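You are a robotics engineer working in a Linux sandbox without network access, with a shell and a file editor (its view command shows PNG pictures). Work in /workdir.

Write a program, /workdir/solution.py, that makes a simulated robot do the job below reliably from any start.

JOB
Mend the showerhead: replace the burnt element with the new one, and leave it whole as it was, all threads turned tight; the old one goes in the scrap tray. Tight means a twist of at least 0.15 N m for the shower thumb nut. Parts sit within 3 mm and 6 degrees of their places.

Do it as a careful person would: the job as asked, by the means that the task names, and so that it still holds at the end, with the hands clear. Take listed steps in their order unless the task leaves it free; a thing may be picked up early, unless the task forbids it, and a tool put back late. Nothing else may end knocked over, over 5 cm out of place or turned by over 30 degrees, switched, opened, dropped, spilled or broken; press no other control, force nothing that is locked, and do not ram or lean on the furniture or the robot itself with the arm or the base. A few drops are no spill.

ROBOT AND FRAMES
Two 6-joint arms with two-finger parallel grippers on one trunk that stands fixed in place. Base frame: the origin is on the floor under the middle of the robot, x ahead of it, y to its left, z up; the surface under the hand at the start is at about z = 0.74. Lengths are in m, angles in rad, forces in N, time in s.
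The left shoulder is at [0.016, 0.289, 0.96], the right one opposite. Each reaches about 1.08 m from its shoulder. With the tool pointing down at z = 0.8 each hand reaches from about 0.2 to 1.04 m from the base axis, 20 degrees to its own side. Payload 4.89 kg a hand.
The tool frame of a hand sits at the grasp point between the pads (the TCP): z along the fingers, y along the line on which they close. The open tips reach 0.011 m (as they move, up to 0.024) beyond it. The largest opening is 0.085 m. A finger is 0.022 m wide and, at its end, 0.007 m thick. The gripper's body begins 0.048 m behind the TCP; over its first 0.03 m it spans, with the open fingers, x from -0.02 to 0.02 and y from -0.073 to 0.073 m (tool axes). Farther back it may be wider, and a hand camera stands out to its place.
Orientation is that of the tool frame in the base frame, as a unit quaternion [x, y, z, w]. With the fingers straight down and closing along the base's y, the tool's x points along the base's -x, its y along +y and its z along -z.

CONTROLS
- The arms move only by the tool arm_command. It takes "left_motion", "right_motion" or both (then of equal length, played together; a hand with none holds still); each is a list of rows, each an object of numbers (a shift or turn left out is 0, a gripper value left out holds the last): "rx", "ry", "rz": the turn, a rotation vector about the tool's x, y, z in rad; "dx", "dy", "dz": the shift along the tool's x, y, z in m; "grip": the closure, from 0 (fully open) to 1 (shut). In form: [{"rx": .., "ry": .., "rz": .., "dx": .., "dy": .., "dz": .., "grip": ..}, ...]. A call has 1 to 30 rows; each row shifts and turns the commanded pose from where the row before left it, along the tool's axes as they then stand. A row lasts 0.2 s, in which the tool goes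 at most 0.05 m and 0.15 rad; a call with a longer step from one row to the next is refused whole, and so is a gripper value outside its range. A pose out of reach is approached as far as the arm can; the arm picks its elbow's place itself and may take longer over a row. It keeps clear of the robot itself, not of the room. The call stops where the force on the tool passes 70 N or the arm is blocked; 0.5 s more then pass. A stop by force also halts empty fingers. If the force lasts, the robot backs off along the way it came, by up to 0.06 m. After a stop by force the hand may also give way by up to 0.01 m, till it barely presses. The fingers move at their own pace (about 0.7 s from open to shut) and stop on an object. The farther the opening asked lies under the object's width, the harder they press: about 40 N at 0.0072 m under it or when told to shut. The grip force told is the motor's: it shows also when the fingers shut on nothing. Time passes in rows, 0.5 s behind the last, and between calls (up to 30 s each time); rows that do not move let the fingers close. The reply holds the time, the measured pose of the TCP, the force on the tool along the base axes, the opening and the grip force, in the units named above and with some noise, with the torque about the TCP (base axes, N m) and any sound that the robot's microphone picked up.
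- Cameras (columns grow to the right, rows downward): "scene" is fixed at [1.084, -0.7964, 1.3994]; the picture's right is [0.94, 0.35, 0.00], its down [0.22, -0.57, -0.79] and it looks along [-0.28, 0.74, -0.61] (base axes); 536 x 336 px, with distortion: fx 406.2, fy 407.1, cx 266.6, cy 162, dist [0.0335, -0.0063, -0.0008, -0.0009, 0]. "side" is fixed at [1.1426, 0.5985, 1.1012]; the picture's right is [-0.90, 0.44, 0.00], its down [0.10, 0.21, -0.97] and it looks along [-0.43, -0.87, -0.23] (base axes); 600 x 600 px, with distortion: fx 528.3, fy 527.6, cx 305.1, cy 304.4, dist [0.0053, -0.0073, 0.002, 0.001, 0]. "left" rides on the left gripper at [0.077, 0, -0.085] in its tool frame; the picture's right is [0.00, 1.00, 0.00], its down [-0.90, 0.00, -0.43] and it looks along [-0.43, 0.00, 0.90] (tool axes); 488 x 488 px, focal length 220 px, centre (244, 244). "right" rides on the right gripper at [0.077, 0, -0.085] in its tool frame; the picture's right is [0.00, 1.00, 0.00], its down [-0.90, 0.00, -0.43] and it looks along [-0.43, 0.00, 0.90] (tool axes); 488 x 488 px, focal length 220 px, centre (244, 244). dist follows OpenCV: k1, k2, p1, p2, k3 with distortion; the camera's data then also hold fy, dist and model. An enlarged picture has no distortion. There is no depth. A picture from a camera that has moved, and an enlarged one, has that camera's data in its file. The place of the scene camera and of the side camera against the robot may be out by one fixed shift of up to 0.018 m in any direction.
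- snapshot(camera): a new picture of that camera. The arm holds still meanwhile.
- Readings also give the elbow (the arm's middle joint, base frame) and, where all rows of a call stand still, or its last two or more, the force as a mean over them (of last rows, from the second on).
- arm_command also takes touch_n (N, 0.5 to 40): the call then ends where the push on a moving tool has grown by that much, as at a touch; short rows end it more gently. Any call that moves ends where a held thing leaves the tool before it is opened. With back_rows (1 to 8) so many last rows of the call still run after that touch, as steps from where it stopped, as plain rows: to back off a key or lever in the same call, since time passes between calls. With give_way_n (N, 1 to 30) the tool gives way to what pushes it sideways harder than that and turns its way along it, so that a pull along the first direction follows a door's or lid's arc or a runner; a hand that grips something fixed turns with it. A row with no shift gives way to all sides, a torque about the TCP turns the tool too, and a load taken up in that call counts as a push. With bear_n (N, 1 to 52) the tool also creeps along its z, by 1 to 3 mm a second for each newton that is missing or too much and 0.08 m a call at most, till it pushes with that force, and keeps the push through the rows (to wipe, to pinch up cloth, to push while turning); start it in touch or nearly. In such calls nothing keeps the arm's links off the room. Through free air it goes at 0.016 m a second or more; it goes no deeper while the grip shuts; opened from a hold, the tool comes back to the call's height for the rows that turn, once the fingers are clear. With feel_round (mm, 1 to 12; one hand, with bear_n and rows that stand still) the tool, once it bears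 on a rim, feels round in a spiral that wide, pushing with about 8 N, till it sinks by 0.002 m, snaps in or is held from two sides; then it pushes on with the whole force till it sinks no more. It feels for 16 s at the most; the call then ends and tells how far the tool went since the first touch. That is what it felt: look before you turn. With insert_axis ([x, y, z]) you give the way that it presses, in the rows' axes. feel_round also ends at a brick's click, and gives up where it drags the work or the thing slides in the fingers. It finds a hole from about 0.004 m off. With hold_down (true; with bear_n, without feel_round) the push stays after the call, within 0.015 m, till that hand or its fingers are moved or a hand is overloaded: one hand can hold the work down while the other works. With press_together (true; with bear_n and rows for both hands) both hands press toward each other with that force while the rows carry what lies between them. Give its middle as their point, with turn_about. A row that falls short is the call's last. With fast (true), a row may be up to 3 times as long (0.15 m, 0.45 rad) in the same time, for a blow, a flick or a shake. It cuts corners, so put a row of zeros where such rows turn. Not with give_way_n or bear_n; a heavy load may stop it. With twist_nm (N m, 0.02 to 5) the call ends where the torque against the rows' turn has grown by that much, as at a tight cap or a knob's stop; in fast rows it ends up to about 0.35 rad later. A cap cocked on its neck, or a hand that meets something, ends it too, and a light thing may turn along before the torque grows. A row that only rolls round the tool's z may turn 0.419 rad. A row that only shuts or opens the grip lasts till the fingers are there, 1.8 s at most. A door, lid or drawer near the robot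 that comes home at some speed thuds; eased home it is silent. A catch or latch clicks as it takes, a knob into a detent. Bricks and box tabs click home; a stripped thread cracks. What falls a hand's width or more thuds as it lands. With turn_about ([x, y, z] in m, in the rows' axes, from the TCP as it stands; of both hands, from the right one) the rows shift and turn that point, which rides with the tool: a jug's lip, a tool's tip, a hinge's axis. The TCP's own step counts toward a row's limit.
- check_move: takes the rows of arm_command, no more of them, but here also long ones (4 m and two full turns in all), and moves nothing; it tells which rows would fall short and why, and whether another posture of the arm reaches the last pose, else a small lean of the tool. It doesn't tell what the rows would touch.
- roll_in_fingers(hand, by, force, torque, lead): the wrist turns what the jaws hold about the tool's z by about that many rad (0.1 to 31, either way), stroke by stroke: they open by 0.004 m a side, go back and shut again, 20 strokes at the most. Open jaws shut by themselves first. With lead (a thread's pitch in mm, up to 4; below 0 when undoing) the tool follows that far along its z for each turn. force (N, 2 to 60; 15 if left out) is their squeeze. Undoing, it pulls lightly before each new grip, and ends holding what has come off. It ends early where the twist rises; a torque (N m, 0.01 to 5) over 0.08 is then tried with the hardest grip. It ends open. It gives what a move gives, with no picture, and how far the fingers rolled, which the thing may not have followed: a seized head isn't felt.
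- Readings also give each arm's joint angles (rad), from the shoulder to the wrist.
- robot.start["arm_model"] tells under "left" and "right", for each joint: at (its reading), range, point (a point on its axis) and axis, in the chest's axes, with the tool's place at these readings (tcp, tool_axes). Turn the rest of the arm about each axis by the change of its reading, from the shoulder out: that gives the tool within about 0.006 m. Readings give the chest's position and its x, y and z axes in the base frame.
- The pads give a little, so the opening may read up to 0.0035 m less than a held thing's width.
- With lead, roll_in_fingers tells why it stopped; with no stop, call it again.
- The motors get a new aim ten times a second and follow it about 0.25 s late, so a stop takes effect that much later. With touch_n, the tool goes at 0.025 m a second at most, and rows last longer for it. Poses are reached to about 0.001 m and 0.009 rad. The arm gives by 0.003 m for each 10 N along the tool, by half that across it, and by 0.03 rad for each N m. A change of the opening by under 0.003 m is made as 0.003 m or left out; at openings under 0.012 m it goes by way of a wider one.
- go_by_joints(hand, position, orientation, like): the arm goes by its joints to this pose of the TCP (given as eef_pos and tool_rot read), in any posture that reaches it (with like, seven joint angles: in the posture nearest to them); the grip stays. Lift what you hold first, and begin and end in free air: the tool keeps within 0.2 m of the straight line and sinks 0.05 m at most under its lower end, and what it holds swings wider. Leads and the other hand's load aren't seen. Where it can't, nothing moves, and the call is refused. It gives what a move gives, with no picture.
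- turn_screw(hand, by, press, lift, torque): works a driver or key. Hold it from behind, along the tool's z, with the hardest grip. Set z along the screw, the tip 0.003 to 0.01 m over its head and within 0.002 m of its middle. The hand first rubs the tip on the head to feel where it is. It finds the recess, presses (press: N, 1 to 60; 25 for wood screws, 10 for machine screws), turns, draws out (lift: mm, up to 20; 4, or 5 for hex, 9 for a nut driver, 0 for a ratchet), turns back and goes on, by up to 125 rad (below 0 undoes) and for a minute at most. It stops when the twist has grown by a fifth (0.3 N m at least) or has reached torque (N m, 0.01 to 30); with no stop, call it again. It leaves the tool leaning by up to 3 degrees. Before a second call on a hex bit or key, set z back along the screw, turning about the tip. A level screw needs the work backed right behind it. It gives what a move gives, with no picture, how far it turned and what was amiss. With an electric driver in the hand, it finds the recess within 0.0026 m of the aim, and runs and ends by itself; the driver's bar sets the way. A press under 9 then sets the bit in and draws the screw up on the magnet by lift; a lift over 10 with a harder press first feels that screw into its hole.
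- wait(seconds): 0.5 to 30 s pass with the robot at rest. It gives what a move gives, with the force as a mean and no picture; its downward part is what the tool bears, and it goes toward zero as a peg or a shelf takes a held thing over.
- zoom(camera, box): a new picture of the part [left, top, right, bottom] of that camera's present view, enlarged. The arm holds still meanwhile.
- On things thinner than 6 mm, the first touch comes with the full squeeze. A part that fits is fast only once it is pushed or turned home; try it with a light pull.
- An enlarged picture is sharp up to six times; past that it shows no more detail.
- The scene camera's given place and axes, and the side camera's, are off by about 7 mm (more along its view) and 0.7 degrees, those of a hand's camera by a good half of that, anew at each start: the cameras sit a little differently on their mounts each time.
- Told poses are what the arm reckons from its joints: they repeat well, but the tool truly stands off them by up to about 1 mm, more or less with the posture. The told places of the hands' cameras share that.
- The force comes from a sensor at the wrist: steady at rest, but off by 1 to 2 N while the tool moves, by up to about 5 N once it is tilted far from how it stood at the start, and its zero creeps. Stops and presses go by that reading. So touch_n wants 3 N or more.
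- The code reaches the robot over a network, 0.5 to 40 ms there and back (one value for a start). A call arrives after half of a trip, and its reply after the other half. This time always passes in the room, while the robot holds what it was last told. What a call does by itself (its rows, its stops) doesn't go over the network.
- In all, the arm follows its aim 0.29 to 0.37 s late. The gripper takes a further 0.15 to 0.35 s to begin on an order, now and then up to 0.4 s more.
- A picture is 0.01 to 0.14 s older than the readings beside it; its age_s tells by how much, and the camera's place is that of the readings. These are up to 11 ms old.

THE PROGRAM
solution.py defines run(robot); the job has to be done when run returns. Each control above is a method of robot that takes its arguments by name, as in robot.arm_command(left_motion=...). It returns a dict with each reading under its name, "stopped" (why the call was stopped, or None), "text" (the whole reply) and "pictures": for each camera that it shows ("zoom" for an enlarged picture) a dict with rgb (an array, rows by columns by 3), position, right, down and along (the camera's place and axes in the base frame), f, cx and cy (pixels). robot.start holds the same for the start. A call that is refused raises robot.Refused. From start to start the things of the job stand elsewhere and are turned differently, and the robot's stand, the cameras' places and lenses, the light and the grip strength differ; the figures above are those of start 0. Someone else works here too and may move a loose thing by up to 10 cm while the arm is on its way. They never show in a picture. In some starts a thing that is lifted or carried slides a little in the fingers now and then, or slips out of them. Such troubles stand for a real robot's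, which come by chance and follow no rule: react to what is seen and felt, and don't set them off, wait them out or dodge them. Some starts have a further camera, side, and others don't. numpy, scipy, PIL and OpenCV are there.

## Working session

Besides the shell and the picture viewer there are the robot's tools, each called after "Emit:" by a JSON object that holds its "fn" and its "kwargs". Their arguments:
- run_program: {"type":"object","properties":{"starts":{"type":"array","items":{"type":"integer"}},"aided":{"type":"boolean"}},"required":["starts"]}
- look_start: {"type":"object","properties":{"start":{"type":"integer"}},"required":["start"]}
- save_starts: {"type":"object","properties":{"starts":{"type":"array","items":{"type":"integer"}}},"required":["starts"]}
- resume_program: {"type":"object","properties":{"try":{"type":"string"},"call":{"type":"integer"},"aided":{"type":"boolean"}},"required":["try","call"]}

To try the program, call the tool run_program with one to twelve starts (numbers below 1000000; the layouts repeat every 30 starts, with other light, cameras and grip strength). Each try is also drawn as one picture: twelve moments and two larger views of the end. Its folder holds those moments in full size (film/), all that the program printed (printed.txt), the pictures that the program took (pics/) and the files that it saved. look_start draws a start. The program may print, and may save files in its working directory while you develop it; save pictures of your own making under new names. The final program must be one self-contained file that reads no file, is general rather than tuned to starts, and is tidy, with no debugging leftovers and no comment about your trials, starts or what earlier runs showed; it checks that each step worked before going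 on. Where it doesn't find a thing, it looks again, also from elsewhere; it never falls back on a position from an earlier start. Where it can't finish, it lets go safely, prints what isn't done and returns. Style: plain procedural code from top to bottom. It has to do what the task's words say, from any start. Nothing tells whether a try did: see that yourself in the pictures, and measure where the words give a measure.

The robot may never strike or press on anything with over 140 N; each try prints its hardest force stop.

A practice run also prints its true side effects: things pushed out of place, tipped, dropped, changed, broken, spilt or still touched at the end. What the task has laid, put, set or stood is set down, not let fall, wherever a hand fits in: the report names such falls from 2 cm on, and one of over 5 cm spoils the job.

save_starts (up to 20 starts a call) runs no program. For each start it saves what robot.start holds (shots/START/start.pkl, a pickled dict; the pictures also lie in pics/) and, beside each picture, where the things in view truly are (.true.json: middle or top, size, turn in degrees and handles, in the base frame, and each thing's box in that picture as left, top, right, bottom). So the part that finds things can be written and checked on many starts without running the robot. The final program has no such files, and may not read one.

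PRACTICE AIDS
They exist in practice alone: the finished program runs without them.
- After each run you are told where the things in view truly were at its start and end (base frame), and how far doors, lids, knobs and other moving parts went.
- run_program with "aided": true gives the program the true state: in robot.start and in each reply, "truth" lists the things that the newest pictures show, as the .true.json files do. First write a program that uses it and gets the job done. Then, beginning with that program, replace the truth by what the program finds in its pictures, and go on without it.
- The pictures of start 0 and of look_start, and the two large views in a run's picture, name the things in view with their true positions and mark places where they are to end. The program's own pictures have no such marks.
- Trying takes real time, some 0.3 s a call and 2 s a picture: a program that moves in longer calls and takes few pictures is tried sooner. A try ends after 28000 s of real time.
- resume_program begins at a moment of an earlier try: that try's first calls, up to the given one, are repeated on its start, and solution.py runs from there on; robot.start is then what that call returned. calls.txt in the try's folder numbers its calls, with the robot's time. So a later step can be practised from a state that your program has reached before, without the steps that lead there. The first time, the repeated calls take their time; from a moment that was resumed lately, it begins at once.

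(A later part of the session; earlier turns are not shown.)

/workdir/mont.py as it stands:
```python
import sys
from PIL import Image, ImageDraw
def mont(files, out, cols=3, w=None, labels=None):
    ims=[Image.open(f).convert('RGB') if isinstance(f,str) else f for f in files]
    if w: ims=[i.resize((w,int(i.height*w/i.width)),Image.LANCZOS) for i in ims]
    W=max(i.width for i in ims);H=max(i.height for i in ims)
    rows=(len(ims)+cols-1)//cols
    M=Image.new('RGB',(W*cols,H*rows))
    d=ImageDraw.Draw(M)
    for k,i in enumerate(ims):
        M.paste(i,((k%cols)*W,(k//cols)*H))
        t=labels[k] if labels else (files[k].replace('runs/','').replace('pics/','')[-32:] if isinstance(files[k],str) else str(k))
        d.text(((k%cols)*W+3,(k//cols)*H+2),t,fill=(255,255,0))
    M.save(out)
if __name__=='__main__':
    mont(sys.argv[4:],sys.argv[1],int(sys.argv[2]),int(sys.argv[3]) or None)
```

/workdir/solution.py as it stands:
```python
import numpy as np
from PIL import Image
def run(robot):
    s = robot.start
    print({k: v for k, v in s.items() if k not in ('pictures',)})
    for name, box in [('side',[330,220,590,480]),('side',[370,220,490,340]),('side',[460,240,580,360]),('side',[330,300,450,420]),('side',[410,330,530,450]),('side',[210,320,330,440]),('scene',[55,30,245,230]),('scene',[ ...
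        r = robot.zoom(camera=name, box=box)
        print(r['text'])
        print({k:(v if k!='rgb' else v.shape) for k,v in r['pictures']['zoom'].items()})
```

View /workdir/m.png

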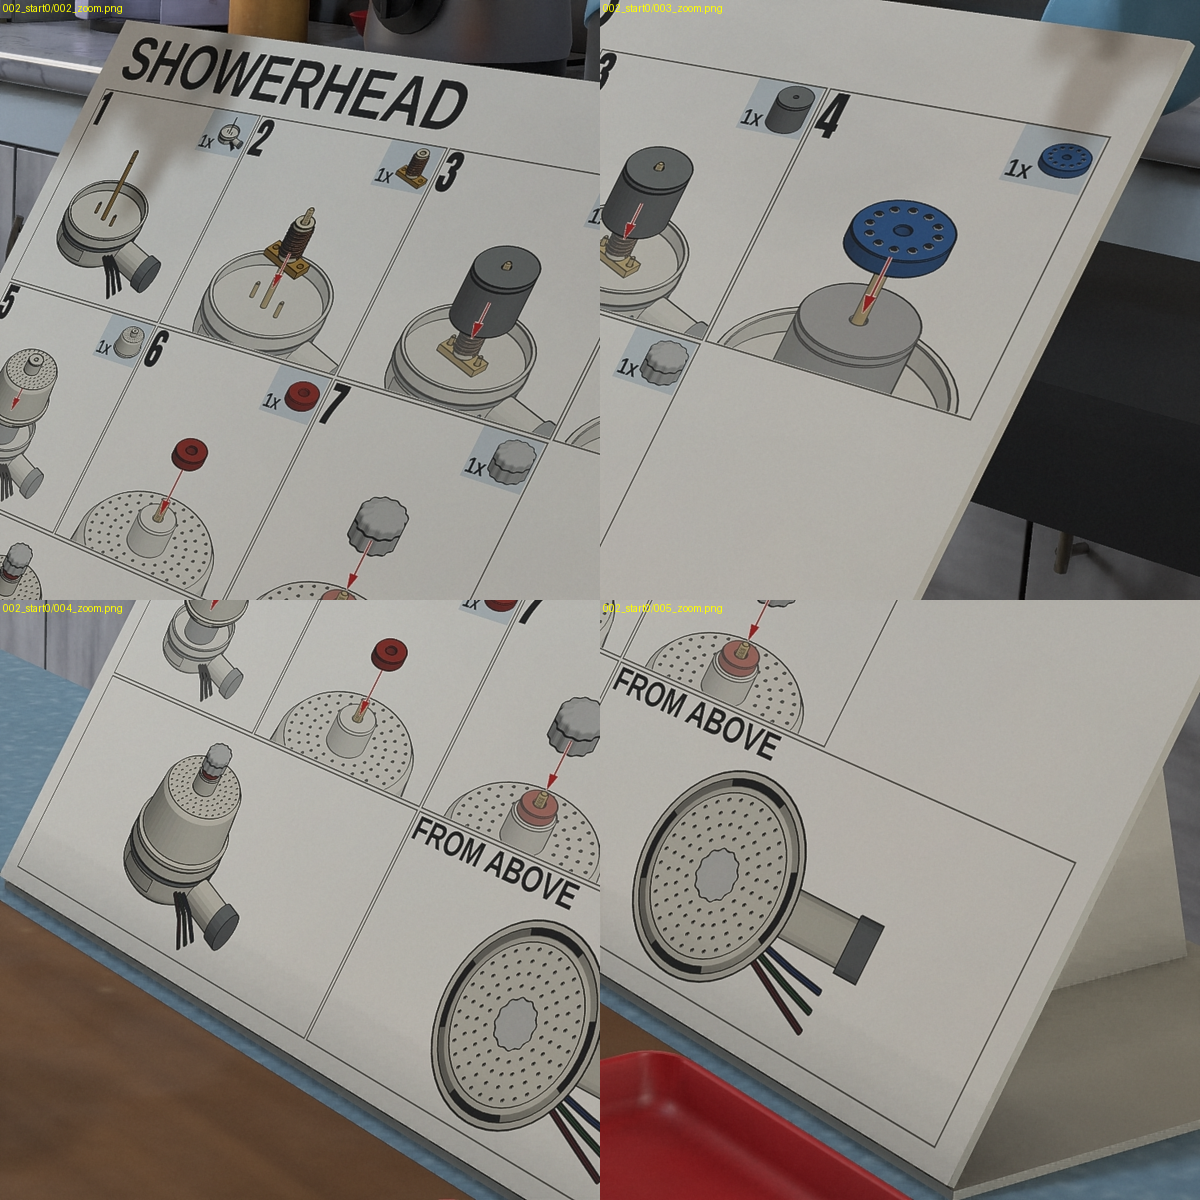

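View /workdir/m2.png

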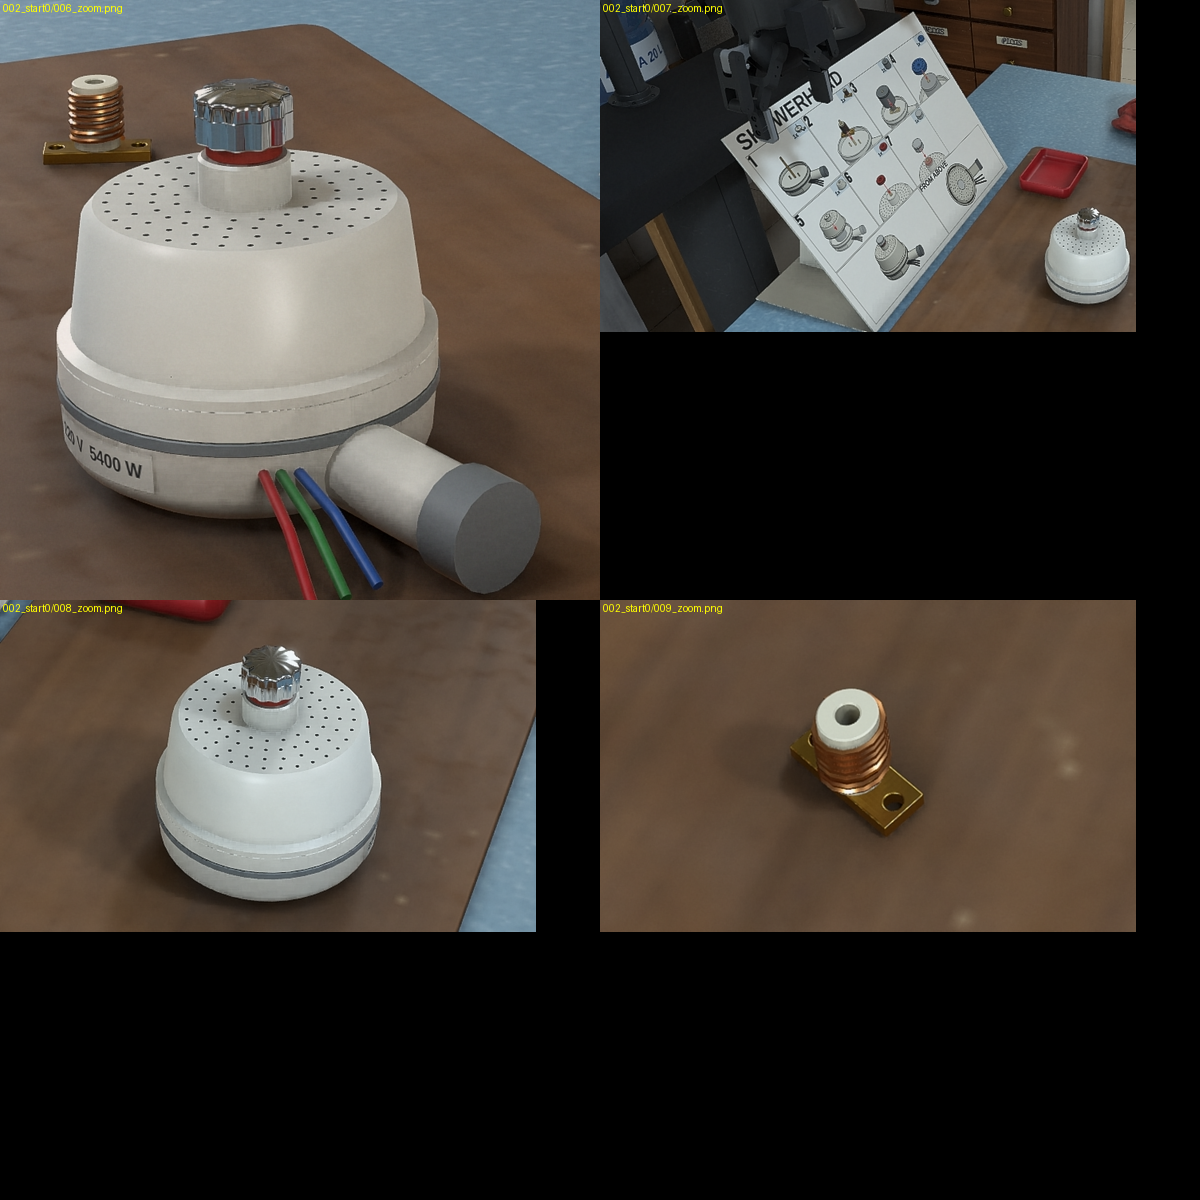

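```bash
cd /workdir; python3 mont.py m.png 4 480 $(for i in $(seq 0 19); do echo shots/$i/pics/000_scene.png; done); python3 - <<'EOF'
import pickle,json,glob,numpy as np
for i in range(20):
    s=pickle.load(open(f'shots/{i}/start.pkl','rb'))
    T={}
    for f in glob.glob(f'shots/{i}/pics/*.true.json'):
        for t in json.load(open(f))['things']: T[t['name']]=t
    print(i,list(s['pictures']), 'L',s['left_eef_pos'],'R',s['right_eef_pos'], 'chest',s['chest position'])
    for n in ['showerhead body','spray rose','shower thumb nut','new element','scrap tray','showerhead leaflet','repair board']:
        t=T.get(n)
        if t: print('    ',n,t.get('centre'),t['size'],t['yaw'],t['foot_top_z'])
    print('    others',[n for n in T if n not in ['showerhead body','spray rose','shower thumb nut','new element','scrap tray','showerhead leaflet','repair board','shower scrap','red sealing washer']])
EOF
```

```text
0 ['scene', 'right', 'left', 'side'] L [0.549, 0.1136, 1.0468] R [0.5946, -0.3056, 1.0518] chest [0.0, 0.0002, 0.96]
     showerhead body [0.86, -0.098, 0.802] [0.19, 0.116, 0.109] 105.0 [0.748, 0.856]
     spray rose [0.869, -0.133, 0.814] [0.116, 0.116, 0.064] 105.0 [0.782, 0.846]
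     shower thumb nut [0.869, -0.133, 0.859] [0.03, 0.03, 0.016] 105.0 [0.851, 0.867]
     new element [0.822, -0.428, 0.764] [0.044, 0.023, 0.033] 159.0 [0.748, 0.781]
     scrap tray [0.735, 0.09, 0.759] [0.11, 0.09, 0.022] 90.0 [0.748, 0.77]
     showerhead leaflet [0.548, -0.112, 0.873] [0.42, 0.193, 0.265] 90.0 [0.74, 1.005]
     repair board [0.82, -0.2, 0.744] [0.756, 0.316, 0.008] 90.0 [0.74, 0.748]
    others []
1 ['scene', 'right', 'left', 'side'] L [0.5324, 0.1748, 1.1011] R [0.4908, -0.2707, 1.1224] chest [-0.0001, 0.0001, 0.9601]
     showerhead body [0.867, -0.155, 0.802] [0.19, 0.116, 0.109] 110.0 [0.748, 0.856]
     spray rose [0.88, -0.19, 0.814] [0.116, 0.116, 0.064] 110.0 [0.782, 0.846]
     shower thumb nut [0.88, -0.19, 0.859] [0.03, 0.03, 0.016] 110.0 [0.851, 0.867]
     new element [0.647, -0.348, 0.764] [0.044, 0.023, 0.033] -20.0 [0.748, 0.781]
     scrap tray [0.695, 0.154, 0.759] [0.11, 0.09, 0.022] 89.0 [0.748, 0.77]
     showerhead leaflet [0.503, -0.15, 0.873] [0.42, 0.193, 0.265] 90.0 [0.74, 1.005]
    others []
2 ['scene', 'right', 'left', 'side'] L [0.5467, 0.1237, 1.038] R [0.5701, -0.286, 1.0693] chest [0.0001, 0.0002, 0.9598]
     showerhead body [0.769, -0.102, 0.802] [0.19, 0.116, 0.109] 76.0 [0.748, 0.856]
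     spray rose [0.76, -0.138, 0.814] [0.116, 0.116, 0.064] 76.0 [0.782, 0.846]
     shower thumb nut [0.76, -0.138, 0.859] [0.03, 0.03, 0.016] 76.0 [0.851, 0.867]
     new element [0.745, -0.263, 0.764] [0.044, 0.023, 0.033] 64.0 [0.748, 0.781]
     scrap tray [0.704, 0.242, 0.759] [0.11, 0.09, 0.022] 90.0 [0.748, 0.77]
     showerhead leaflet [0.501, -0.075, 0.873] [0.42, 0.193, 0.265] 91.0 [0.74, 1.005]
     repair board [0.787, -0.049, 0.744] [0.756, 0.316, 0.008] 90.0 [0.74, 0.748]
    others []
3 ['scene', 'right', 'left', 'side'] L [0.5295, 0.1829, 1.0482] R [0.5332, -0.2679, 1.0569] chest [0.0003, -0.0001, 0.9601]
     showerhead body [0.863, -0.161, 0.802] [0.19, 0.116, 0.109] 95.0 [0.748, 0.856]
     spray rose [0.866, -0.197, 0.814] [0.116, 0.116, 0.064] 95.0 [0.782, 0.846]
     shower thumb nut [0.866, -0.197, 0.859] [0.03, 0.03, 0.016] 95.0 [0.851, 0.867]
     new element [0.754, -0.134, 0.764] [0.044, 0.023, 0.033] -29.0 [0.748, 0.781]
     scrap tray [0.693, 0.203, 0.759] [0.11, 0.09, 0.022] 90.0 [0.748, 0.77]
     showerhead leaflet [0.501, -0.085, 0.873] [0.42, 0.193, 0.265] 89.0 [0.74, 1.005]
     repair board [0.776, -0.087, 0.744] [0.756, 0.316, 0.008] 90.0 [0.74, 0.748]
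    others []
4 ['scene', 'right', 'left', 'side'] L [0.5515, 0.0996, 1.0774] R [0.5371, -0.3694, 1.1058] chest [0.0002, -0.0001, 0.9597]
     showerhead body [0.73, -0.12, 0.802] [0.19, 0.116, 0.109] 127.0 [0.748, 0.856]
     spray rose [0.753, -0.149, 0.814] [0.116, 0.116, 0.064] 127.0 [0.782, 0.846]
     shower thumb nut [0.753, -0.149, 0.859] [0.03, 0.03, 0.016] 127.0 [0.851, 0.867]
     new element [0.737, -0.311, 0.764] [0.044, 0.023, 0.033] -59.0 [0.748, 0.781]
     scrap tray [0.702, 0.143, 0.759] [0.11, 0.09, 0.022] 89.0 [0.748, 0.77]
     showerhead leaflet [0.503, -0.15, 0.873] [0.42, 0.193, 0.265] 90.0 [0.74, 1.005]
    others []
5 ['scene', 'right', 'left', 'side'] L [0.5501, 0.1067, 1.0506] R [0.5265, -0.4003, 1.0825] chest [-0.0001, -0.0, 0.9601]
     showerhead body [0.768, -0.226, 0.802] [0.19, 0.116, 0.109] 117.0 [0.748, 0.856]
     spray rose [0.785, -0.259, 0.814] [0.116, 0.116, 0.064] 117.0 [0.782, 0.846]
     shower thumb nut [0.785, -0.259, 0.859] [0.03, 0.03, 0.016] 117.0 [0.851, 0.867]
     new element [0.713, -0.387, 0.764] [0.044, 0.023, 0.033] -58.0 [0.748, 0.781]
     scrap tray [0.737, 0.055, 0.759] [0.11, 0.09, 0.022] 91.0 [0.748, 0.77]
     showerhead leaflet [0.547, -0.217, 0.873] [0.42, 0.193, 0.265] 91.0 [0.74, 1.005]
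    others []
6 ['scene', 'right', 'left', 'side'] L [0.5108, 0.2308, 1.0955] R [0.5582, -0.3506, 1.0364] chest [0.0001, 0.0, 0.96]
     showerhead body [0.867, -0.078, 0.802] [0.19, 0.116, 0.109] 114.0 [0.748, 0.856]
     spray rose [0.882, -0.111, 0.814] [0.116, 0.116, 0.064] 114.0 [0.782, 0.846]
     shower thumb nut [0.882, -0.111, 0.859] [0.03, 0.03, 0.016] 114.0 [0.851, 0.867]
     new element [0.747, -0.158, 0.764] [0.044, 0.023, 0.033] -106.0 [0.748, 0.781]
     scrap tray [0.693, 0.198, 0.759] [0.11, 0.09, 0.022] 91.0 [0.748, 0.77]
     showerhead leaflet [0.5, -0.099, 0.873] [0.42, 0.193, 0.265] 90.0 [0.74, 1.005]
    others []
7 ['scene', 'right', 'left', 'side'] L [0.5522, 0.0945, 1.0919] R [0.6677, -0.3668, 1.0217] chest [0.0001, 0.0, 0.9599]
     showerhead body [0.803, -0.143, 0.802] [0.19, 0.116, 0.109] 107.0 [0.748, 0.856]
     spray rose [0.814, -0.178, 0.814] [0.116, 0.116, 0.064] 107.0 [0.782, 0.846]
     shower thumb nut [0.814, -0.178, 0.859] [0.03, 0.03, 0.016] 107.0 [0.851, 0.867]
     new element [0.864, -0.402, 0.764] [0.044, 0.023, 0.033] -154.0 [0.748, 0.781]
     scrap tray [0.739, 0.099, 0.759] [0.11, 0.09, 0.022] 91.0 [0.748, 0.77]
     showerhead leaflet [0.553, -0.2, 0.873] [0.42, 0.193, 0.265] 90.0 [0.74, 1.005]
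     repair board [0.828, -0.19, 0.744] [0.756, 0.316, 0.008] 91.0 [0.74, 0.748]
    others []
8 ['scene', 'right', 'left', 'side'] L [0.5553, 0.0779, 1.1089] R [0.5663, -0.375, 1.0615] chest [-0.0001, 0.0, 0.9601]
     showerhead body [0.852, -0.162, 0.802] [0.19, 0.116, 0.109] 66.0 [0.748, 0.856]
     spray rose [0.837, -0.196, 0.814] [0.116, 0.116, 0.064] 66.0 [0.782, 0.846]
     shower thumb nut [0.837, -0.196, 0.859] [0.03, 0.03, 0.016] 66.0 [0.851, 0.867]
     new element [0.719, -0.24, 0.764] [0.044, 0.023, 0.033] 81.0 [0.748, 0.781]
     scrap tray [0.696, 0.038, 0.759] [0.11, 0.09, 0.022] 90.0 [0.748, 0.77]
     showerhead leaflet [0.503, -0.25, 0.873] [0.42, 0.193, 0.265] 90.0 [0.74, 1.005]
     repair board [0.781, -0.252, 0.744] [0.756, 0.316, 0.008] 90.0 [0.74, 0.748]
    others []
9 ['scene', 'right', 'left', 'side'] L [0.5388, 0.1553, 1.0997] R [0.6497, -0.3307, 1.0278] chest [-0.0002, -0.0002, 0.9601]
     showerhead body [0.746, -0.085, 0.802] [0.19, 0.116, 0.109] 121.0 [0.748, 0.856]
     spray rose [0.765, -0.116, 0.814] [0.116, 0.116, 0.064] 121.0 [0.782, 0.846]
     shower thumb nut [0.765, -0.116, 0.859] [0.03, 0.03, 0.016] 121.0 [0.851, 0.867]
     new element [0.705, -0.31, 0.764] [0.044, 0.023, 0.033] -128.0 [0.748, 0.781]
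     scrap tray [0.694, 0.157, 0.759] [0.11, 0.09, 0.022] 91.0 [0.748, 0.77]
     showerhead leaflet [0.5, -0.175, 0.873] [0.42, 0.193, 0.265] 89.0 [0.74, 1.005]
     repair board [0.786, -0.131, 0.744] [0.756, 0.316, 0.008] 91.0 [0.74, 0.748]
    others []
10 ['scene', 'right', 'left', 'side'] L [0.5569, -0.0647, 1.043] R [0.4592, -0.5341, 1.0619] chest [-0.0, 0.0, 0.9599]
     showerhead body [0.855, -0.443, 0.802] [0.19, 0.116, 0.109] 84.0 [0.748, 0.856]
     spray rose [0.851, -0.48, 0.814] [0.116, 0.116, 0.064] 84.0 [0.782, 0.846]
     shower thumb nut [0.851, -0.48, 0.859] [0.03, 0.03, 0.016] 84.0 [0.851, 0.867]
     new element [0.73, -0.453, 0.764] [0.044, 0.023, 0.033] 116.0 [0.748, 0.781]
     scrap tray [0.735, 0.04, 0.759] [0.11, 0.09, 0.022] 90.0 [0.748, 0.77]
     showerhead leaflet [0.553, -0.25, 0.873] [0.42, 0.193, 0.265] 90.0 [0.74, 1.005]
     repair board [0.82, -0.25, 0.744] [0.756, 0.316, 0.008] 90.0 [0.74, 0.748]
    others []
11 ['scene', 'right', 'left', 'side'] L [0.5677, 0.1944, 1.1034] R [0.5714, -0.3241, 1.0885] chest [-0.0, 0.0001, 0.9602]
     showerhead body [0.832, -0.112, 0.802] [0.19, 0.116, 0.109] 95.0 [0.748, 0.856]
     spray rose [0.835, -0.149, 0.814] [0.116, 0.116, 0.064] 95.0 [0.782, 0.846]
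     shower thumb nut [0.835, -0.149, 0.859] [0.03, 0.03, 0.016] 95.0 [0.851, 0.867]
     new element [0.786, -0.303, 0.764] [0.044, 0.023, 0.033] -17.0 [0.748, 0.781]
     scrap tray [0.688, 0.125, 0.759] [0.11, 0.09, 0.022] 91.0 [0.748, 0.77]
     showerhead leaflet [0.503, -0.15, 0.873] [0.42, 0.193, 0.265] 90.0 [0.74, 1.005]
     repair board [0.78, -0.163, 0.744] [0.756, 0.316, 0.008] 91.0 [0.74, 0.748]
    others []
12 ['scene', 'right', 'left', 'side'] L [0.5471, 0.1218, 1.1143] R [0.5, -0.2536, 1.1012] chest [-0.0001, -0.0001, 0.9598]
     showerhead body [0.884, -0.11, 0.802] [0.19, 0.116, 0.109] 125.0 [0.748, 0.856]
     spray rose [0.906, -0.141, 0.814] [0.116, 0.116, 0.064] 125.0 [0.782, 0.846]
     shower thumb nut [0.906, -0.141, 0.859] [0.03, 0.03, 0.016] 125.0 [0.851, 0.867]
     new element [0.83, -0.35, 0.764] [0.044, 0.023, 0.033] -57.0 [0.748, 0.781]
     scrap tray [0.74, 0.11, 0.759] [0.11, 0.09, 0.022] 90.0 [0.748, 0.77]
     showerhead leaflet [0.55, -0.219, 0.873] [0.42, 0.193, 0.265] 91.0 [0.74, 1.005]
    others []
13 ['scene', 'right', 'left', 'side'] L [0.5403, 0.1484, 1.0811] R [0.5688, -0.3552, 1.0678] chest [-0.0001, 0.0001, 0.96]
     showerhead body [0.862, -0.187, 0.802] [0.19, 0.116, 0.109] 79.0 [0.748, 0.856]
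     spray rose [0.855, -0.223, 0.814] [0.116, 0.116, 0.064] 79.0 [0.782, 0.846]
     shower thumb nut [0.855, -0.223, 0.859] [0.03, 0.03, 0.016] 79.0 [0.851, 0.867]
     new element [0.705, -0.278, 0.764] [0.044, 0.023, 0.033] 43.0 [0.748, 0.781]
     scrap tray [0.747, 0.099, 0.759] [0.11, 0.09, 0.022] 91.0 [0.748, 0.77]
     showerhead leaflet [0.548, -0.208, 0.873] [0.42, 0.193, 0.265] 91.0 [0.74, 1.005]
    others []
14 ['scene', 'right', 'left', 'side'] L [0.5402, 0.1495, 1.1131] R [0.518, -0.3211, 1.1053] chest [0.0001, 0.0, 0.9599]
     showerhead body [0.851, -0.133, 0.802] [0.19, 0.116, 0.109] 41.0 [0.748, 0.856]
     spray rose [0.823, -0.157, 0.814] [0.116, 0.116, 0.064] 41.0 [0.782, 0.846]
     shower thumb nut [0.823, -0.157, 0.859] [0.03, 0.03, 0.016] 41.0 [0.851, 0.867]
     new element [0.708, -0.232, 0.764] [0.044, 0.023, 0.033] -59.0 [0.748, 0.781]
     scrap tray [0.696, 0.126, 0.759] [0.11, 0.09, 0.022] 91.0 [0.748, 0.77]
     showerhead leaflet [0.503, -0.15, 0.873] [0.42, 0.193, 0.265] 90.0 [0.74, 1.005]
    others []
15 ['scene', 'right', 'left', 'side'] L [0.4725, 0.0419, 1.1273] R [0.5235, -0.345, 1.0336] chest [0.0, -0.0001, 0.9599]
     showerhead body [0.825, -0.237, 0.802] [0.19, 0.116, 0.109] 97.0 [0.748, 0.856]
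     spray rose [0.83, -0.273, 0.814] [0.116, 0.116, 0.064] 97.0 [0.782, 0.846]
     shower thumb nut [0.83, -0.273, 0.859] [0.03, 0.03, 0.016] 97.0 [0.851, 0.867]
     new element [0.686, -0.396, 0.764] [0.044, 0.023, 0.033] 79.0 [0.748, 0.781]
     scrap tray [0.691, 0.089, 0.759] [0.11, 0.09, 0.022] 90.0 [0.748, 0.77]
     showerhead leaflet [0.503, -0.2, 0.873] [0.42, 0.193, 0.265] 90.0 [0.74, 1.005]
     repair board [0.777, -0.201, 0.744] [0.756, 0.316, 0.008] 90.0 [0.74, 0.748]
    others []
16 ['scene', 'right', 'left', 'side'] L [0.6261, 0.1533, 1.0701] R [0.62, -0.3844, 1.1216] chest [-0.0001, -0.0001, 0.96]
     showerhead body [0.882, -0.198, 0.802] [0.19, 0.116, 0.109] 38.0 [0.748, 0.856]
     spray rose [0.853, -0.221, 0.814] [0.116, 0.116, 0.064] 38.0 [0.782, 0.846]
     shower thumb nut [0.853, -0.221, 0.859] [0.03, 0.03, 0.016] 38.0 [0.851, 0.867]
     new element [0.707, -0.355, 0.764] [0.044, 0.023, 0.033] -111.0 [0.748, 0.781]
     scrap tray [0.735, 0.09, 0.759] [0.11, 0.09, 0.022] 90.0 [0.748, 0.77]
     showerhead leaflet [0.553, -0.2, 0.873] [0.42, 0.193, 0.265] 90.0 [0.74, 1.005]
    others ['red t-shirt']
17 ['scene', 'right', 'left', 'side'] L [0.5568, 0.0686, 1.0454] R [0.629, -0.4609, 1.1149] chest [0.0001, -0.0, 0.9598]
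     showerhead body [0.837, -0.24, 0.802] [0.19, 0.116, 0.109] 35.0 [0.748, 0.856]
     spray rose [0.806, -0.261, 0.814] [0.116, 0.116, 0.064] 35.0 [0.782, 0.846]
     shower thumb nut [0.806, -0.261, 0.859] [0.03, 0.03, 0.016] 35.0 [0.851, 0.867]
     new element [0.761, -0.404, 0.764] [0.044, 0.023, 0.033] -89.0 [0.748, 0.781]
     scrap tray [0.687, 0.097, 0.759] [0.11, 0.09, 0.022] 90.0 [0.748, 0.77]
     showerhead leaflet [0.503, -0.2, 0.873] [0.42, 0.193, 0.265] 90.0 [0.74, 1.005]
    others []
18 ['scene', 'right', 'left', 'side'] L [0.5436, 0.1374, 1.0699] R [0.5283, -0.3108, 1.0894] chest [-0.0001, 0.0, 0.9599]
     showerhead body [0.8, -0.146, 0.802] [0.19, 0.116, 0.109] 126.0 [0.748, 0.856]
     spray rose [0.822, -0.176, 0.814] [0.116, 0.116, 0.064] 126.0 [0.782, 0.846]
     shower thumb nut [0.822, -0.176, 0.859] [0.03, 0.03, 0.016] 126.0 [0.851, 0.867]
     new element [0.72, -0.31, 0.764] [0.044, 0.023, 0.033] 90.0 [0.748, 0.781]
     scrap tray [0.694, 0.18, 0.759] [0.11, 0.09, 0.022] 90.0 [0.748, 0.77]
     showerhead leaflet [0.504, -0.148, 0.873] [0.42, 0.193, 0.265] 88.0 [0.74, 1.005]
    others []
19 ['scene', 'right', 'left', 'side'] L [0.6087, 0.2025, 1.0265] R [0.6484, -0.3805, 1.1113] chest [0.0001, -0.0001, 0.96]
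     showerhead body [0.754, -0.12, 0.802] [0.19, 0.116, 0.109] 68.0 [0.748, 0.856]
     spray rose [0.741, -0.154, 0.814] [0.116, 0.116, 0.064] 68.0 [0.782, 0.846]
     shower thumb nut [0.741, -0.154, 0.859] [0.03, 0.03, 0.016] 68.0 [0.851, 0.867]
     new element [0.667, -0.271, 0.764] [0.044, 0.023, 0.033] 71.0 [0.748, 0.781]
     scrap tray [0.692, 0.215, 0.759] [0.11, 0.09, 0.022] 91.0 [0.748, 0.77]
     showerhead leaflet [0.503, -0.05, 0.873] [0.42, 0.193, 0.265] 90.0 [0.74, 1.005]
     repair board [0.783, -0.073, 0.744] [0.756, 0.316, 0.008] 91.0 [0.74, 0.748]
    others []
```

View /workdir/m.png

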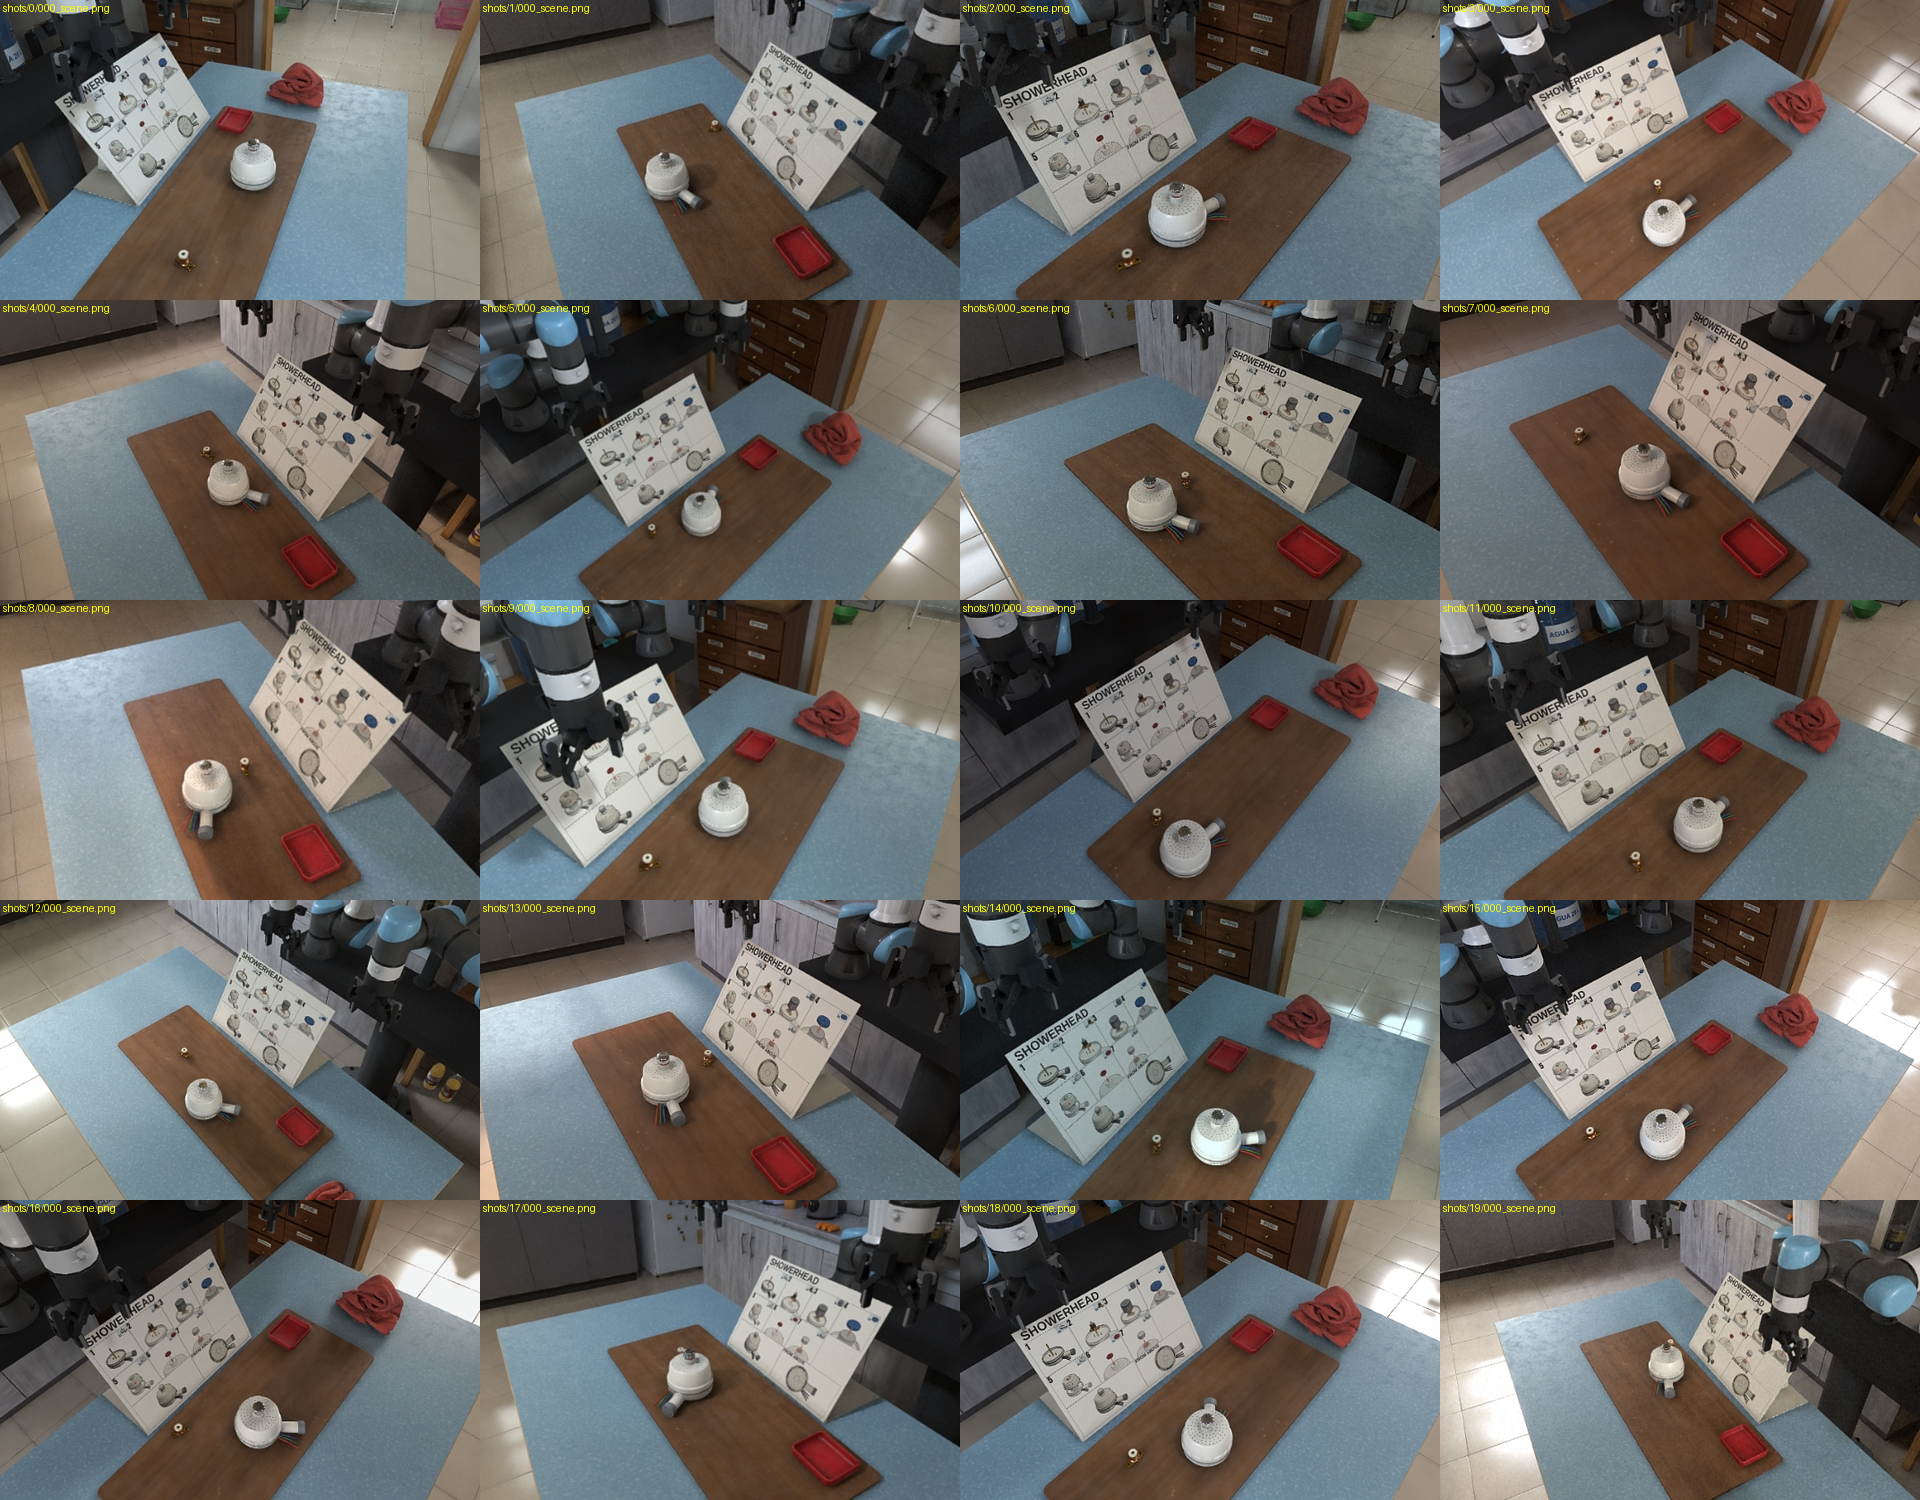

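```bash
cd /workdir; mkdir -p dev; cat > dev/lib.py <<'EOF'
import numpy as np, time
from scipy.spatial.transform import Rotation as Rot
np.set_printoptions(precision=4, suppress=True, linewidth=160)
S = {}
TRUE = {}
def note(r, show=None):
    S.update({k: v for k, v in r.items() if k not in ('pictures',)})
    for t in r.get('truth', []) or []:
        TRUE[t['name']] = t
    if show is not None:
        extra = [l for l in r['text'].split('\n') if not l.startswith(('left_','right_','chest','time_s'))]
        print(f"[{r.get('time_s')}] {show} stop={r.get('stopped')} pics={list(r.get('pictures',{}))} {extra}")
    return r
def st(h):
    R = Rot.from_quat(S[h+'_tool_rot']).as_matrix()
    print('   ', h, 'p', S[h+'_eef_pos'], 'yaw %.1f' % np.degrees(np.arctan2(-R[1,0], -R[0,0])), 'z', R[:,2], 'F', S[h+'_contact_force'], 'M', S[h+'_moment'], 'gap', S[h+'_finger_gap'], 'ff', S[h+'_finger_force'], 'q7', S[h+'_joint angles'][-1])
def truth(*names):
    for n, t in TRUE.items():
        if not names or any(k in n for k in names):
            print('    T', {k: v for k, v in t.items() if k != 'box'})
def pose(h):
    return np.array(S[h+'_eef_pos']), Rot.from_quat(S[h+'_tool_rot']).as_matrix()
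def down(yaw):
    return Rot.from_euler('z', yaw).as_matrix() @ np.diag([-1., 1, -1])
def rows_between(p0, R0, p1, R1, step=0.045, turn=0.14, n=None):
    rv = Rot.from_matrix(R0.T @ R1).as_rotvec()
    n = n or max(1, int(np.ceil(np.linalg.norm(p1-p0)/step)), int(np.ceil(np.linalg.norm(rv)/turn)))
    rows = []
    for k in range(n):
        Rk = R0 @ Rot.from_rotvec(rv*k/n).as_matrix()
        d = Rk.T @ (p1-p0)/n
        rows.append(dict(zip(('dx','dy','dz','rx','ry','rz'), map(float, (*d, *(rv/n))))))
    return rows
def move(robot, h, p, R=None, grip=None, step=0.045, show='move', **kw):
    p0, R0 = pose(h)
    rows = rows_between(p0, R0, np.array(p, float), R0 if R is None else R, step)
    if grip is not None: rows[0]['grip'] = grip
    for i in range(0, len(rows), 30):
        r = note(robot.arm_command(**{h+'_motion': rows[i:i+30]}, **kw), show)
        if r['stopped']: break
    if show: st(h)
    return r
def grip(robot, h, g):
    r = note(robot.arm_command(**{h+'_motion': [{'grip': g}]}), 'grip %.2f' % g); st(h); return r
def gap2grip(w): return float(np.clip(1 - w/0.085, 0, 1))
def zoom_at(robot, cam, pic, p, half):
    d = np.array(p) - pic['position']
    u = pic['cx'] + pic['f']*d@pic['right']/(d@pic['along']); v = pic['cy'] + pic['f']*d@pic['down']/(d@pic['along'])
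    H, W = pic['rgb'].shape[:2]
    hv = half*H/W
    u = np.clip(u, half, W-half); v = np.clip(v, hv, H-hv)
    return note(robot.zoom(camera=cam, box=[int(u-half), int(v-hv), int(u+half), int(v+hv)]))['pictures']['zoom']
def snap(robot, cam):
    return note(robot.snapshot(camera=cam))['pictures'][cam]
EOF
cat > dev/mk.sh <<'EOF'
#!/bin/bash
cat /workdir/dev/lib.py - > /workdir/solution.py
EOF
chmod +x dev/mk.sh
dev/mk.sh <<'EOF'
def run(robot):
    note(robot.start)
    c = np.array(TRUE['shower thumb nut']['centre'])
    r = move(robot, 'right', [c[0], c[1], 1.05], down(0))
    print(r['text']); print(list(r))
    r = move(robot, 'right', c+[0,0,0.05], down(0))
    pic = snap(robot, 'right')
    zoom_at(robot, 'right', pic, c, 80)
    for g in (0.2,0.4,0.6,0.8,0.9,1.0,0.45):
        grip(robot, 'right', g)
    r = move(robot, 'right', c+[0,0,0.008], down(0))
    pic = snap(robot, 'right')
    zoom_at(robot, 'right', pic, c, 60)
    zoom_at(robot, 'side', robot.start['pictures']['side'], c, 60)
    r = note(robot.roll_in_fingers(hand='right', by=-1.0, force=30, lead=-1.0), 'roll'); st('right')
    print(r['text'])
    zoom_at(robot, 'side', robot.start['pictures']['side'], c, 60)
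    snap(robot, 'side')
    truth()
EOF
```

```text
(no output)
```

Emit:
{"fn": "run_program", "kwargs": {"starts": [0], "aided": true}}

```text
start 0: the program ran to its end; ended at 30 s after 18 calls; force stops 0; side effects: none; picture: runs/003_start0/film.png
truly, at the start (base frame, m): showerhead body middle [0.86, -0.098, 0.802], turned 105.0 degrees; new element middle [0.822, -0.428, 0.764], turned 159.0 degrees; spray rose middle [0.869, -0.133, 0.814], turned 105.0 degrees; red sealing washer middle [0.869, -0.133, 0.848], turned 105.0 degrees; shower thumb nut middle [0.869, -0.133, 0.859], turned 105.0 degrees; shower scrap top [0.735, 0.09, 0.752], turned 90.0 degrees; showerhead leaflet middle [0.548, -0.112, 0.873], turned 90.0 degrees; scrap tray middle [0.735, 0.09, 0.759], turned 90.0 degrees; repair board middle [0.82, -0.2, 0.744], turned 90.0 degrees
truly, at the end (base frame, m): showerhead body middle [0.838, -0.111, 0.802], turned 145.0 degrees; new element middle [0.822, -0.428, 0.764], turned 159.0 degrees; spray rose middle [0.869, -0.132, 0.814], turned 145.0 degrees; red sealing washer middle [0.869, -0.132, 0.848], turned 145.0 degrees; shower thumb nut middle [0.869, -0.132, 0.859], turned 162.0 degrees; shower scrap top [0.735, 0.09, 0.752], turned 90.0 degrees; repair board middle [0.82, -0.2, 0.744], turned 90.0 degrees; scrap tray middle [0.735, 0.09, 0.759], turned 90.0 degrees; showerhead leaflet middle [0.548, -0.112, 0.873], turned 90.0 degrees
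 [2.793, -3.142]"]
    right p [0.8688, -0.133, 0.8676] yaw -0.2 z [ 0.004  0.002 -1.   ] F [-0.1, 0.1, 0.2] M [0.0, 0.01, 0.0] gap 0.0465 ff 0.1 q7 0.187
[30.0] roll stop=None pics=[] ['fingers rolled: -0.995', 'strokes: 2']
    right p [0.869, -0.1332, 0.8682] yaw 56.5 z [ 0.0035  0.0019 -1.    ] F [0.1, -0.3, -0.3] M [0.05, 0.02, 0.0] gap 0.0437 ff 0.0 q7 -0.805
time_s: 30.0
left_eef_pos: [0.549, 0.1136, 1.0469]
left_tool_rot: [0.0, 1.0, 0.0, 0.0]
left_contact_force: [-0.1, 0.1, 0.5]
left_mean force: [0.13, -0.14, 0.61]
left_moment: [0.02, -0.01, -0.01]
left_finger_gap: 0.0853
left_finger_force: 0.0
left_joint angles: [0.326, 0.188, 0.0, 1.611, 1.799, 1.571, 0.326]
left_elbow: [0.133, 0.3879, 1.3779]
right_eef_pos: [0.869, -0.1332, 0.8682]
right_tool_rot: [-0.473, 0.881, 0.0, 0.002]
right_contact_force: [0.1, -0.3, -0.3]
right_mean force: [-0.02, -0.18, -0.85]
right_moment: [0.05, 0.02, 0.0]
right_finger_gap: 0.0437
right_finger_force: 0.0
right_joint angles: [0.183, 1.018, 0.0, 0.742, 1.763, 1.569, -0.805]
right_elbow: [0.4139, -0.347, 1.1829]
chest position: [0.0, 0.0002, 0.96]
chest axes: [[1.0, 0.0, 0.0], [0.0, 1.0, 0.0], [0.0, 0.0, 1.0]]
fingers rolled: -0.995
strokes: 2
    T {'name': 'showerhead body', 'centre': [0.838, -0.111, 0.802], 'size': [0.19, 0.116, 0.109], 'yaw': 145.0, 'tilt': 0, 'foot_top_z': [0.748, 0.856]}
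    T {'name': 'new element', 'centre': [0.822, -0.428, 0.764], 'size': [0.044, 0.023, 0.033], 'yaw': 159.0, 'tilt': 0, 'foot_top_z': [0.748, 0.781]}
    T {'name': 'spray rose', 'centre': [0.869, -0.132, 0.814], 'size': [0.116, 0.116, 0.064], 'yaw': 145.0, 'tilt': 0, 'foot_top_z': [0.782, 0.846]}
    T {'name': 'red sealing washer', 'centre': [0.869, -0.132, 0.848], 'size': [0.023, 0.023, 0.005], 'yaw': 145.0, 'tilt': 0, 'foot_top_z': [0.846, 0.851]}
    T {'name': 'shower thumb nut', 'centre': [0.869, -0.132, 0.859], 'size': [0.03, 0.03, 0.016], 'yaw': 162.0, 'tilt': 0, 'foot_top_z': [0.851, 0.867]}
    T {'name': 'shower scrap', 'top': [0.735, 0.09, 0.752], 'size': [0.104, 0.084], 'yaw': 90.0}
    T {'name': 'showerhead leaflet', 'centre': [0.548, -0.112, 0.873], 'size': [0.42, 0.193, 0.265], 'yaw': 90.0, 'tilt': 0, 'foot_top_z': [0.74, 1.005]}
    T {'name': 'scrap tray', 'centre': [0.735, 0.09, 0.759], 'size': [0.11, 0.09, 0.022], 'yaw': 90.0, 'tilt': 0, 'foot_top_z': [0.748, 0.77]}
    T {'name': 'repair board', 'centre': [0.82, -0.2, 0.744], 'size': [0.756, 0.316, 0.008], 'yaw': 90.0, 'tilt': 0, 'foot_top_z': [0.74, 0.748]}
```

```bash
cd /workdir; head -c 5000 runs/003_start0/printed.txt | grep -v '^left_\|^right_\|^chest'; cat runs/003_start0/calls.txt | cut -c1-200; ls runs/003_start0/pics | grep png | tr '\n' ' '
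```

```text
[3.2] move stop=None pics=[] ["right joints allow a turn about the tool's z of: [2.793, -3.142]"]
    right p [0.868, -0.1331, 1.0504] yaw -0.2 z [ 0.004 -0.    -1.   ] F [0.4, -0.3, -0.5] M [0.05, 0.07, 0.0] gap 0.0853 ff 0.1 q7 0.187
time_s: 3.2
right joints allow a turn about the tool's z of: [2.793, -3.142]
['stopped', 'text', 'time_s', 'left_eef_pos', 'left_tool_rot', 'left_contact_force', 'left_moment', 'left_finger_gap', 'left_finger_force', 'left_joint angles', 'left_elbow', 'right_eef_pos', 'right_tool_rot', 'right_contact_force', 'right_moment', 'right_finger_gap', 'right_finger_force', 'right_joint angles', 'right_elbow', "right joints allow a turn about the tool's z of", 'chest position', 'chest axes', 'truth', 'pictures']
[5.5] move stop=None pics=[] ["right joints allow a turn about the tool's z of: [2.793, -3.142]"]
    right p [0.8692, -0.1331, 0.9084] yaw 0.3 z [-0.006 -0.002 -1.   ] F [0.4, -0.2, -0.4] M [0.03, 0.06, 0.01] gap 0.0853 ff 0.1 q7 0.178
[6.7] grip 0.20 stop=None pics=[] ["right joints allow a turn about the tool's z of: [2.793, -3.142]"]
    right p [0.8692, -0.133, 0.9084] yaw 0.3 z [-0.006 -0.002 -1.   ] F [0.5, 0.0, -0.4] M [0.0, 0.08, 0.01] gap 0.0679 ff 0.0 q7 0.178
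[7.9] grip 0.40 stop=None pics=[] ["right joints allow a turn about the tool's z of: [2.793, -3.142]"]
    right p [0.8692, -0.133, 0.9084] yaw 0.3 z [-0.006 -0.002 -1.   ] F [0.5, -0.1, -0.4] M [0.01, 0.07, 0.01] gap 0.0512 ff 0.1 q7 0.178
[9.1] grip 0.60 stop=None pics=[] ["right joints allow a turn about the tool's z of: [2.793, -3.142]"]
    right p [0.8692, -0.133, 0.9084] yaw 0.3 z [-0.006 -0.002 -1.   ] F [0.4, -0.3, -0.2] M [0.05, 0.07, 0.02] gap 0.0341 ff 0.1 q7 0.178
[10.5] grip 0.80 stop=None pics=[] ["right joints allow a turn about the tool's z of: [2.793, -3.142]"]
    right p [0.8692, -0.1331, 0.9084] yaw 0.3 z [-0.006 -0.002 -1.   ] F [0.1, -0.2, -0.2] M [0.02, 0.03, 0.01] gap 0.017 ff 0.0 q7 0.178
[11.7] grip 0.90 stop=None pics=[] ["right joints allow a turn about the tool's z of: [2.793, -3.142]"]
    right p [0.8692, -0.1331, 0.9084] yaw 0.3 z [-0.006 -0.002 -1.   ] F [0.4, -0.1, -0.4] M [0.02, 0.07, 0.02] gap 0.0084 ff 0.1 q7 0.178
[12.7] grip 1.00 stop=None pics=[] ["right joints allow a turn about the tool's z of: [2.793, -3.142]"]
    right p [0.8692, -0.133, 0.9084] yaw 0.3 z [-0.006 -0.002 -1.   ] F [0.3, -0.3, -0.3] M [0.04, 0.04, 0.02] gap 0.0 ff 28.5 q7 0.178
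[14.3] grip 0.45 stop=None pics=[] ["right joints allow a turn about the tool's z of: [2.793, -3.142]"]
    right p [0.8692, -0.1331, 0.9084] yaw 0.3 z [-0.006 -0.002 -1.   ] F [0.4, -0.2, -0.2] M [0.01, 0.07, 0.02] gap 0.0465 ff 0.0 q7 0.178
[15.1] move stop=None pics=[] ["right joints allow a turn about the tool's z of: [2.793, -3.142]"]
    right p [0.8688, -0.133, 0.8676] yaw -0.2 z [ 0.004  0.002 -1.   ] F [-0.1, 0.1, 0.2] M [0.0, 0.01, 0.0] gap 0.0465 ff 0.1 q7 0.187
[30.0] roll stop=None pics=[] ['fingers rolled: -0.995', 'strokes: 2']
    right p [0.869, -0.1332, 0.8682] yaw 56.5 z [ 0.0035  0.0019 -1.    ] F [0.1, -0.3, -0.3] M [0.05, 0.02, 0.0] gap 0.0437 ff 0.0 q7 -0.805
time_s: 30.0
fingers rolled: -0.995
strokes: 2
    T {'name': 'showerhead body', 'centre': [0.838, -0.111, 0.802], 'size': [0.19, 0.116, 0.109], 'yaw': 145.0, 'tilt': 0, 'foot_top_z': [0.748, 0.856]}
    T {'name': 'new element', 'centre': [0.822, -0.428, 0.764], 'size': [0.044, 0.023, 0.033], 'yaw': 159.0, 'tilt': 0, 'foot_top_z': [0.748, 0.781]}
    T {'name': 'spray rose', 'centre': [0.869
1 3.2 s arm_command
2 5.5 s arm_command
3 5.5 s snapshot
4 5.5 s zoom
5 6.7 s arm_command
6 7.9 s arm_command
7 9.1 s arm_command
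8 10.5 s arm_command
9 11.7 s arm_command
10 12.7 s arm_command
11 14.3 s arm_command
12 15.1 s arm_command
13 15.1 s snapshot
14 15.2 s zoom
15 15.2 s zoom
16 30.0 s roll_in_fingers
17 30.0 s zoom
18 30.1 s snapshot
000_left.png 000_right.png 000_scene.png 000_side.png 004_right.png 005_zoom.png 015_right.png 016_zoom.png 017_zoom.png 020_zoom.png 021_side.png 
```

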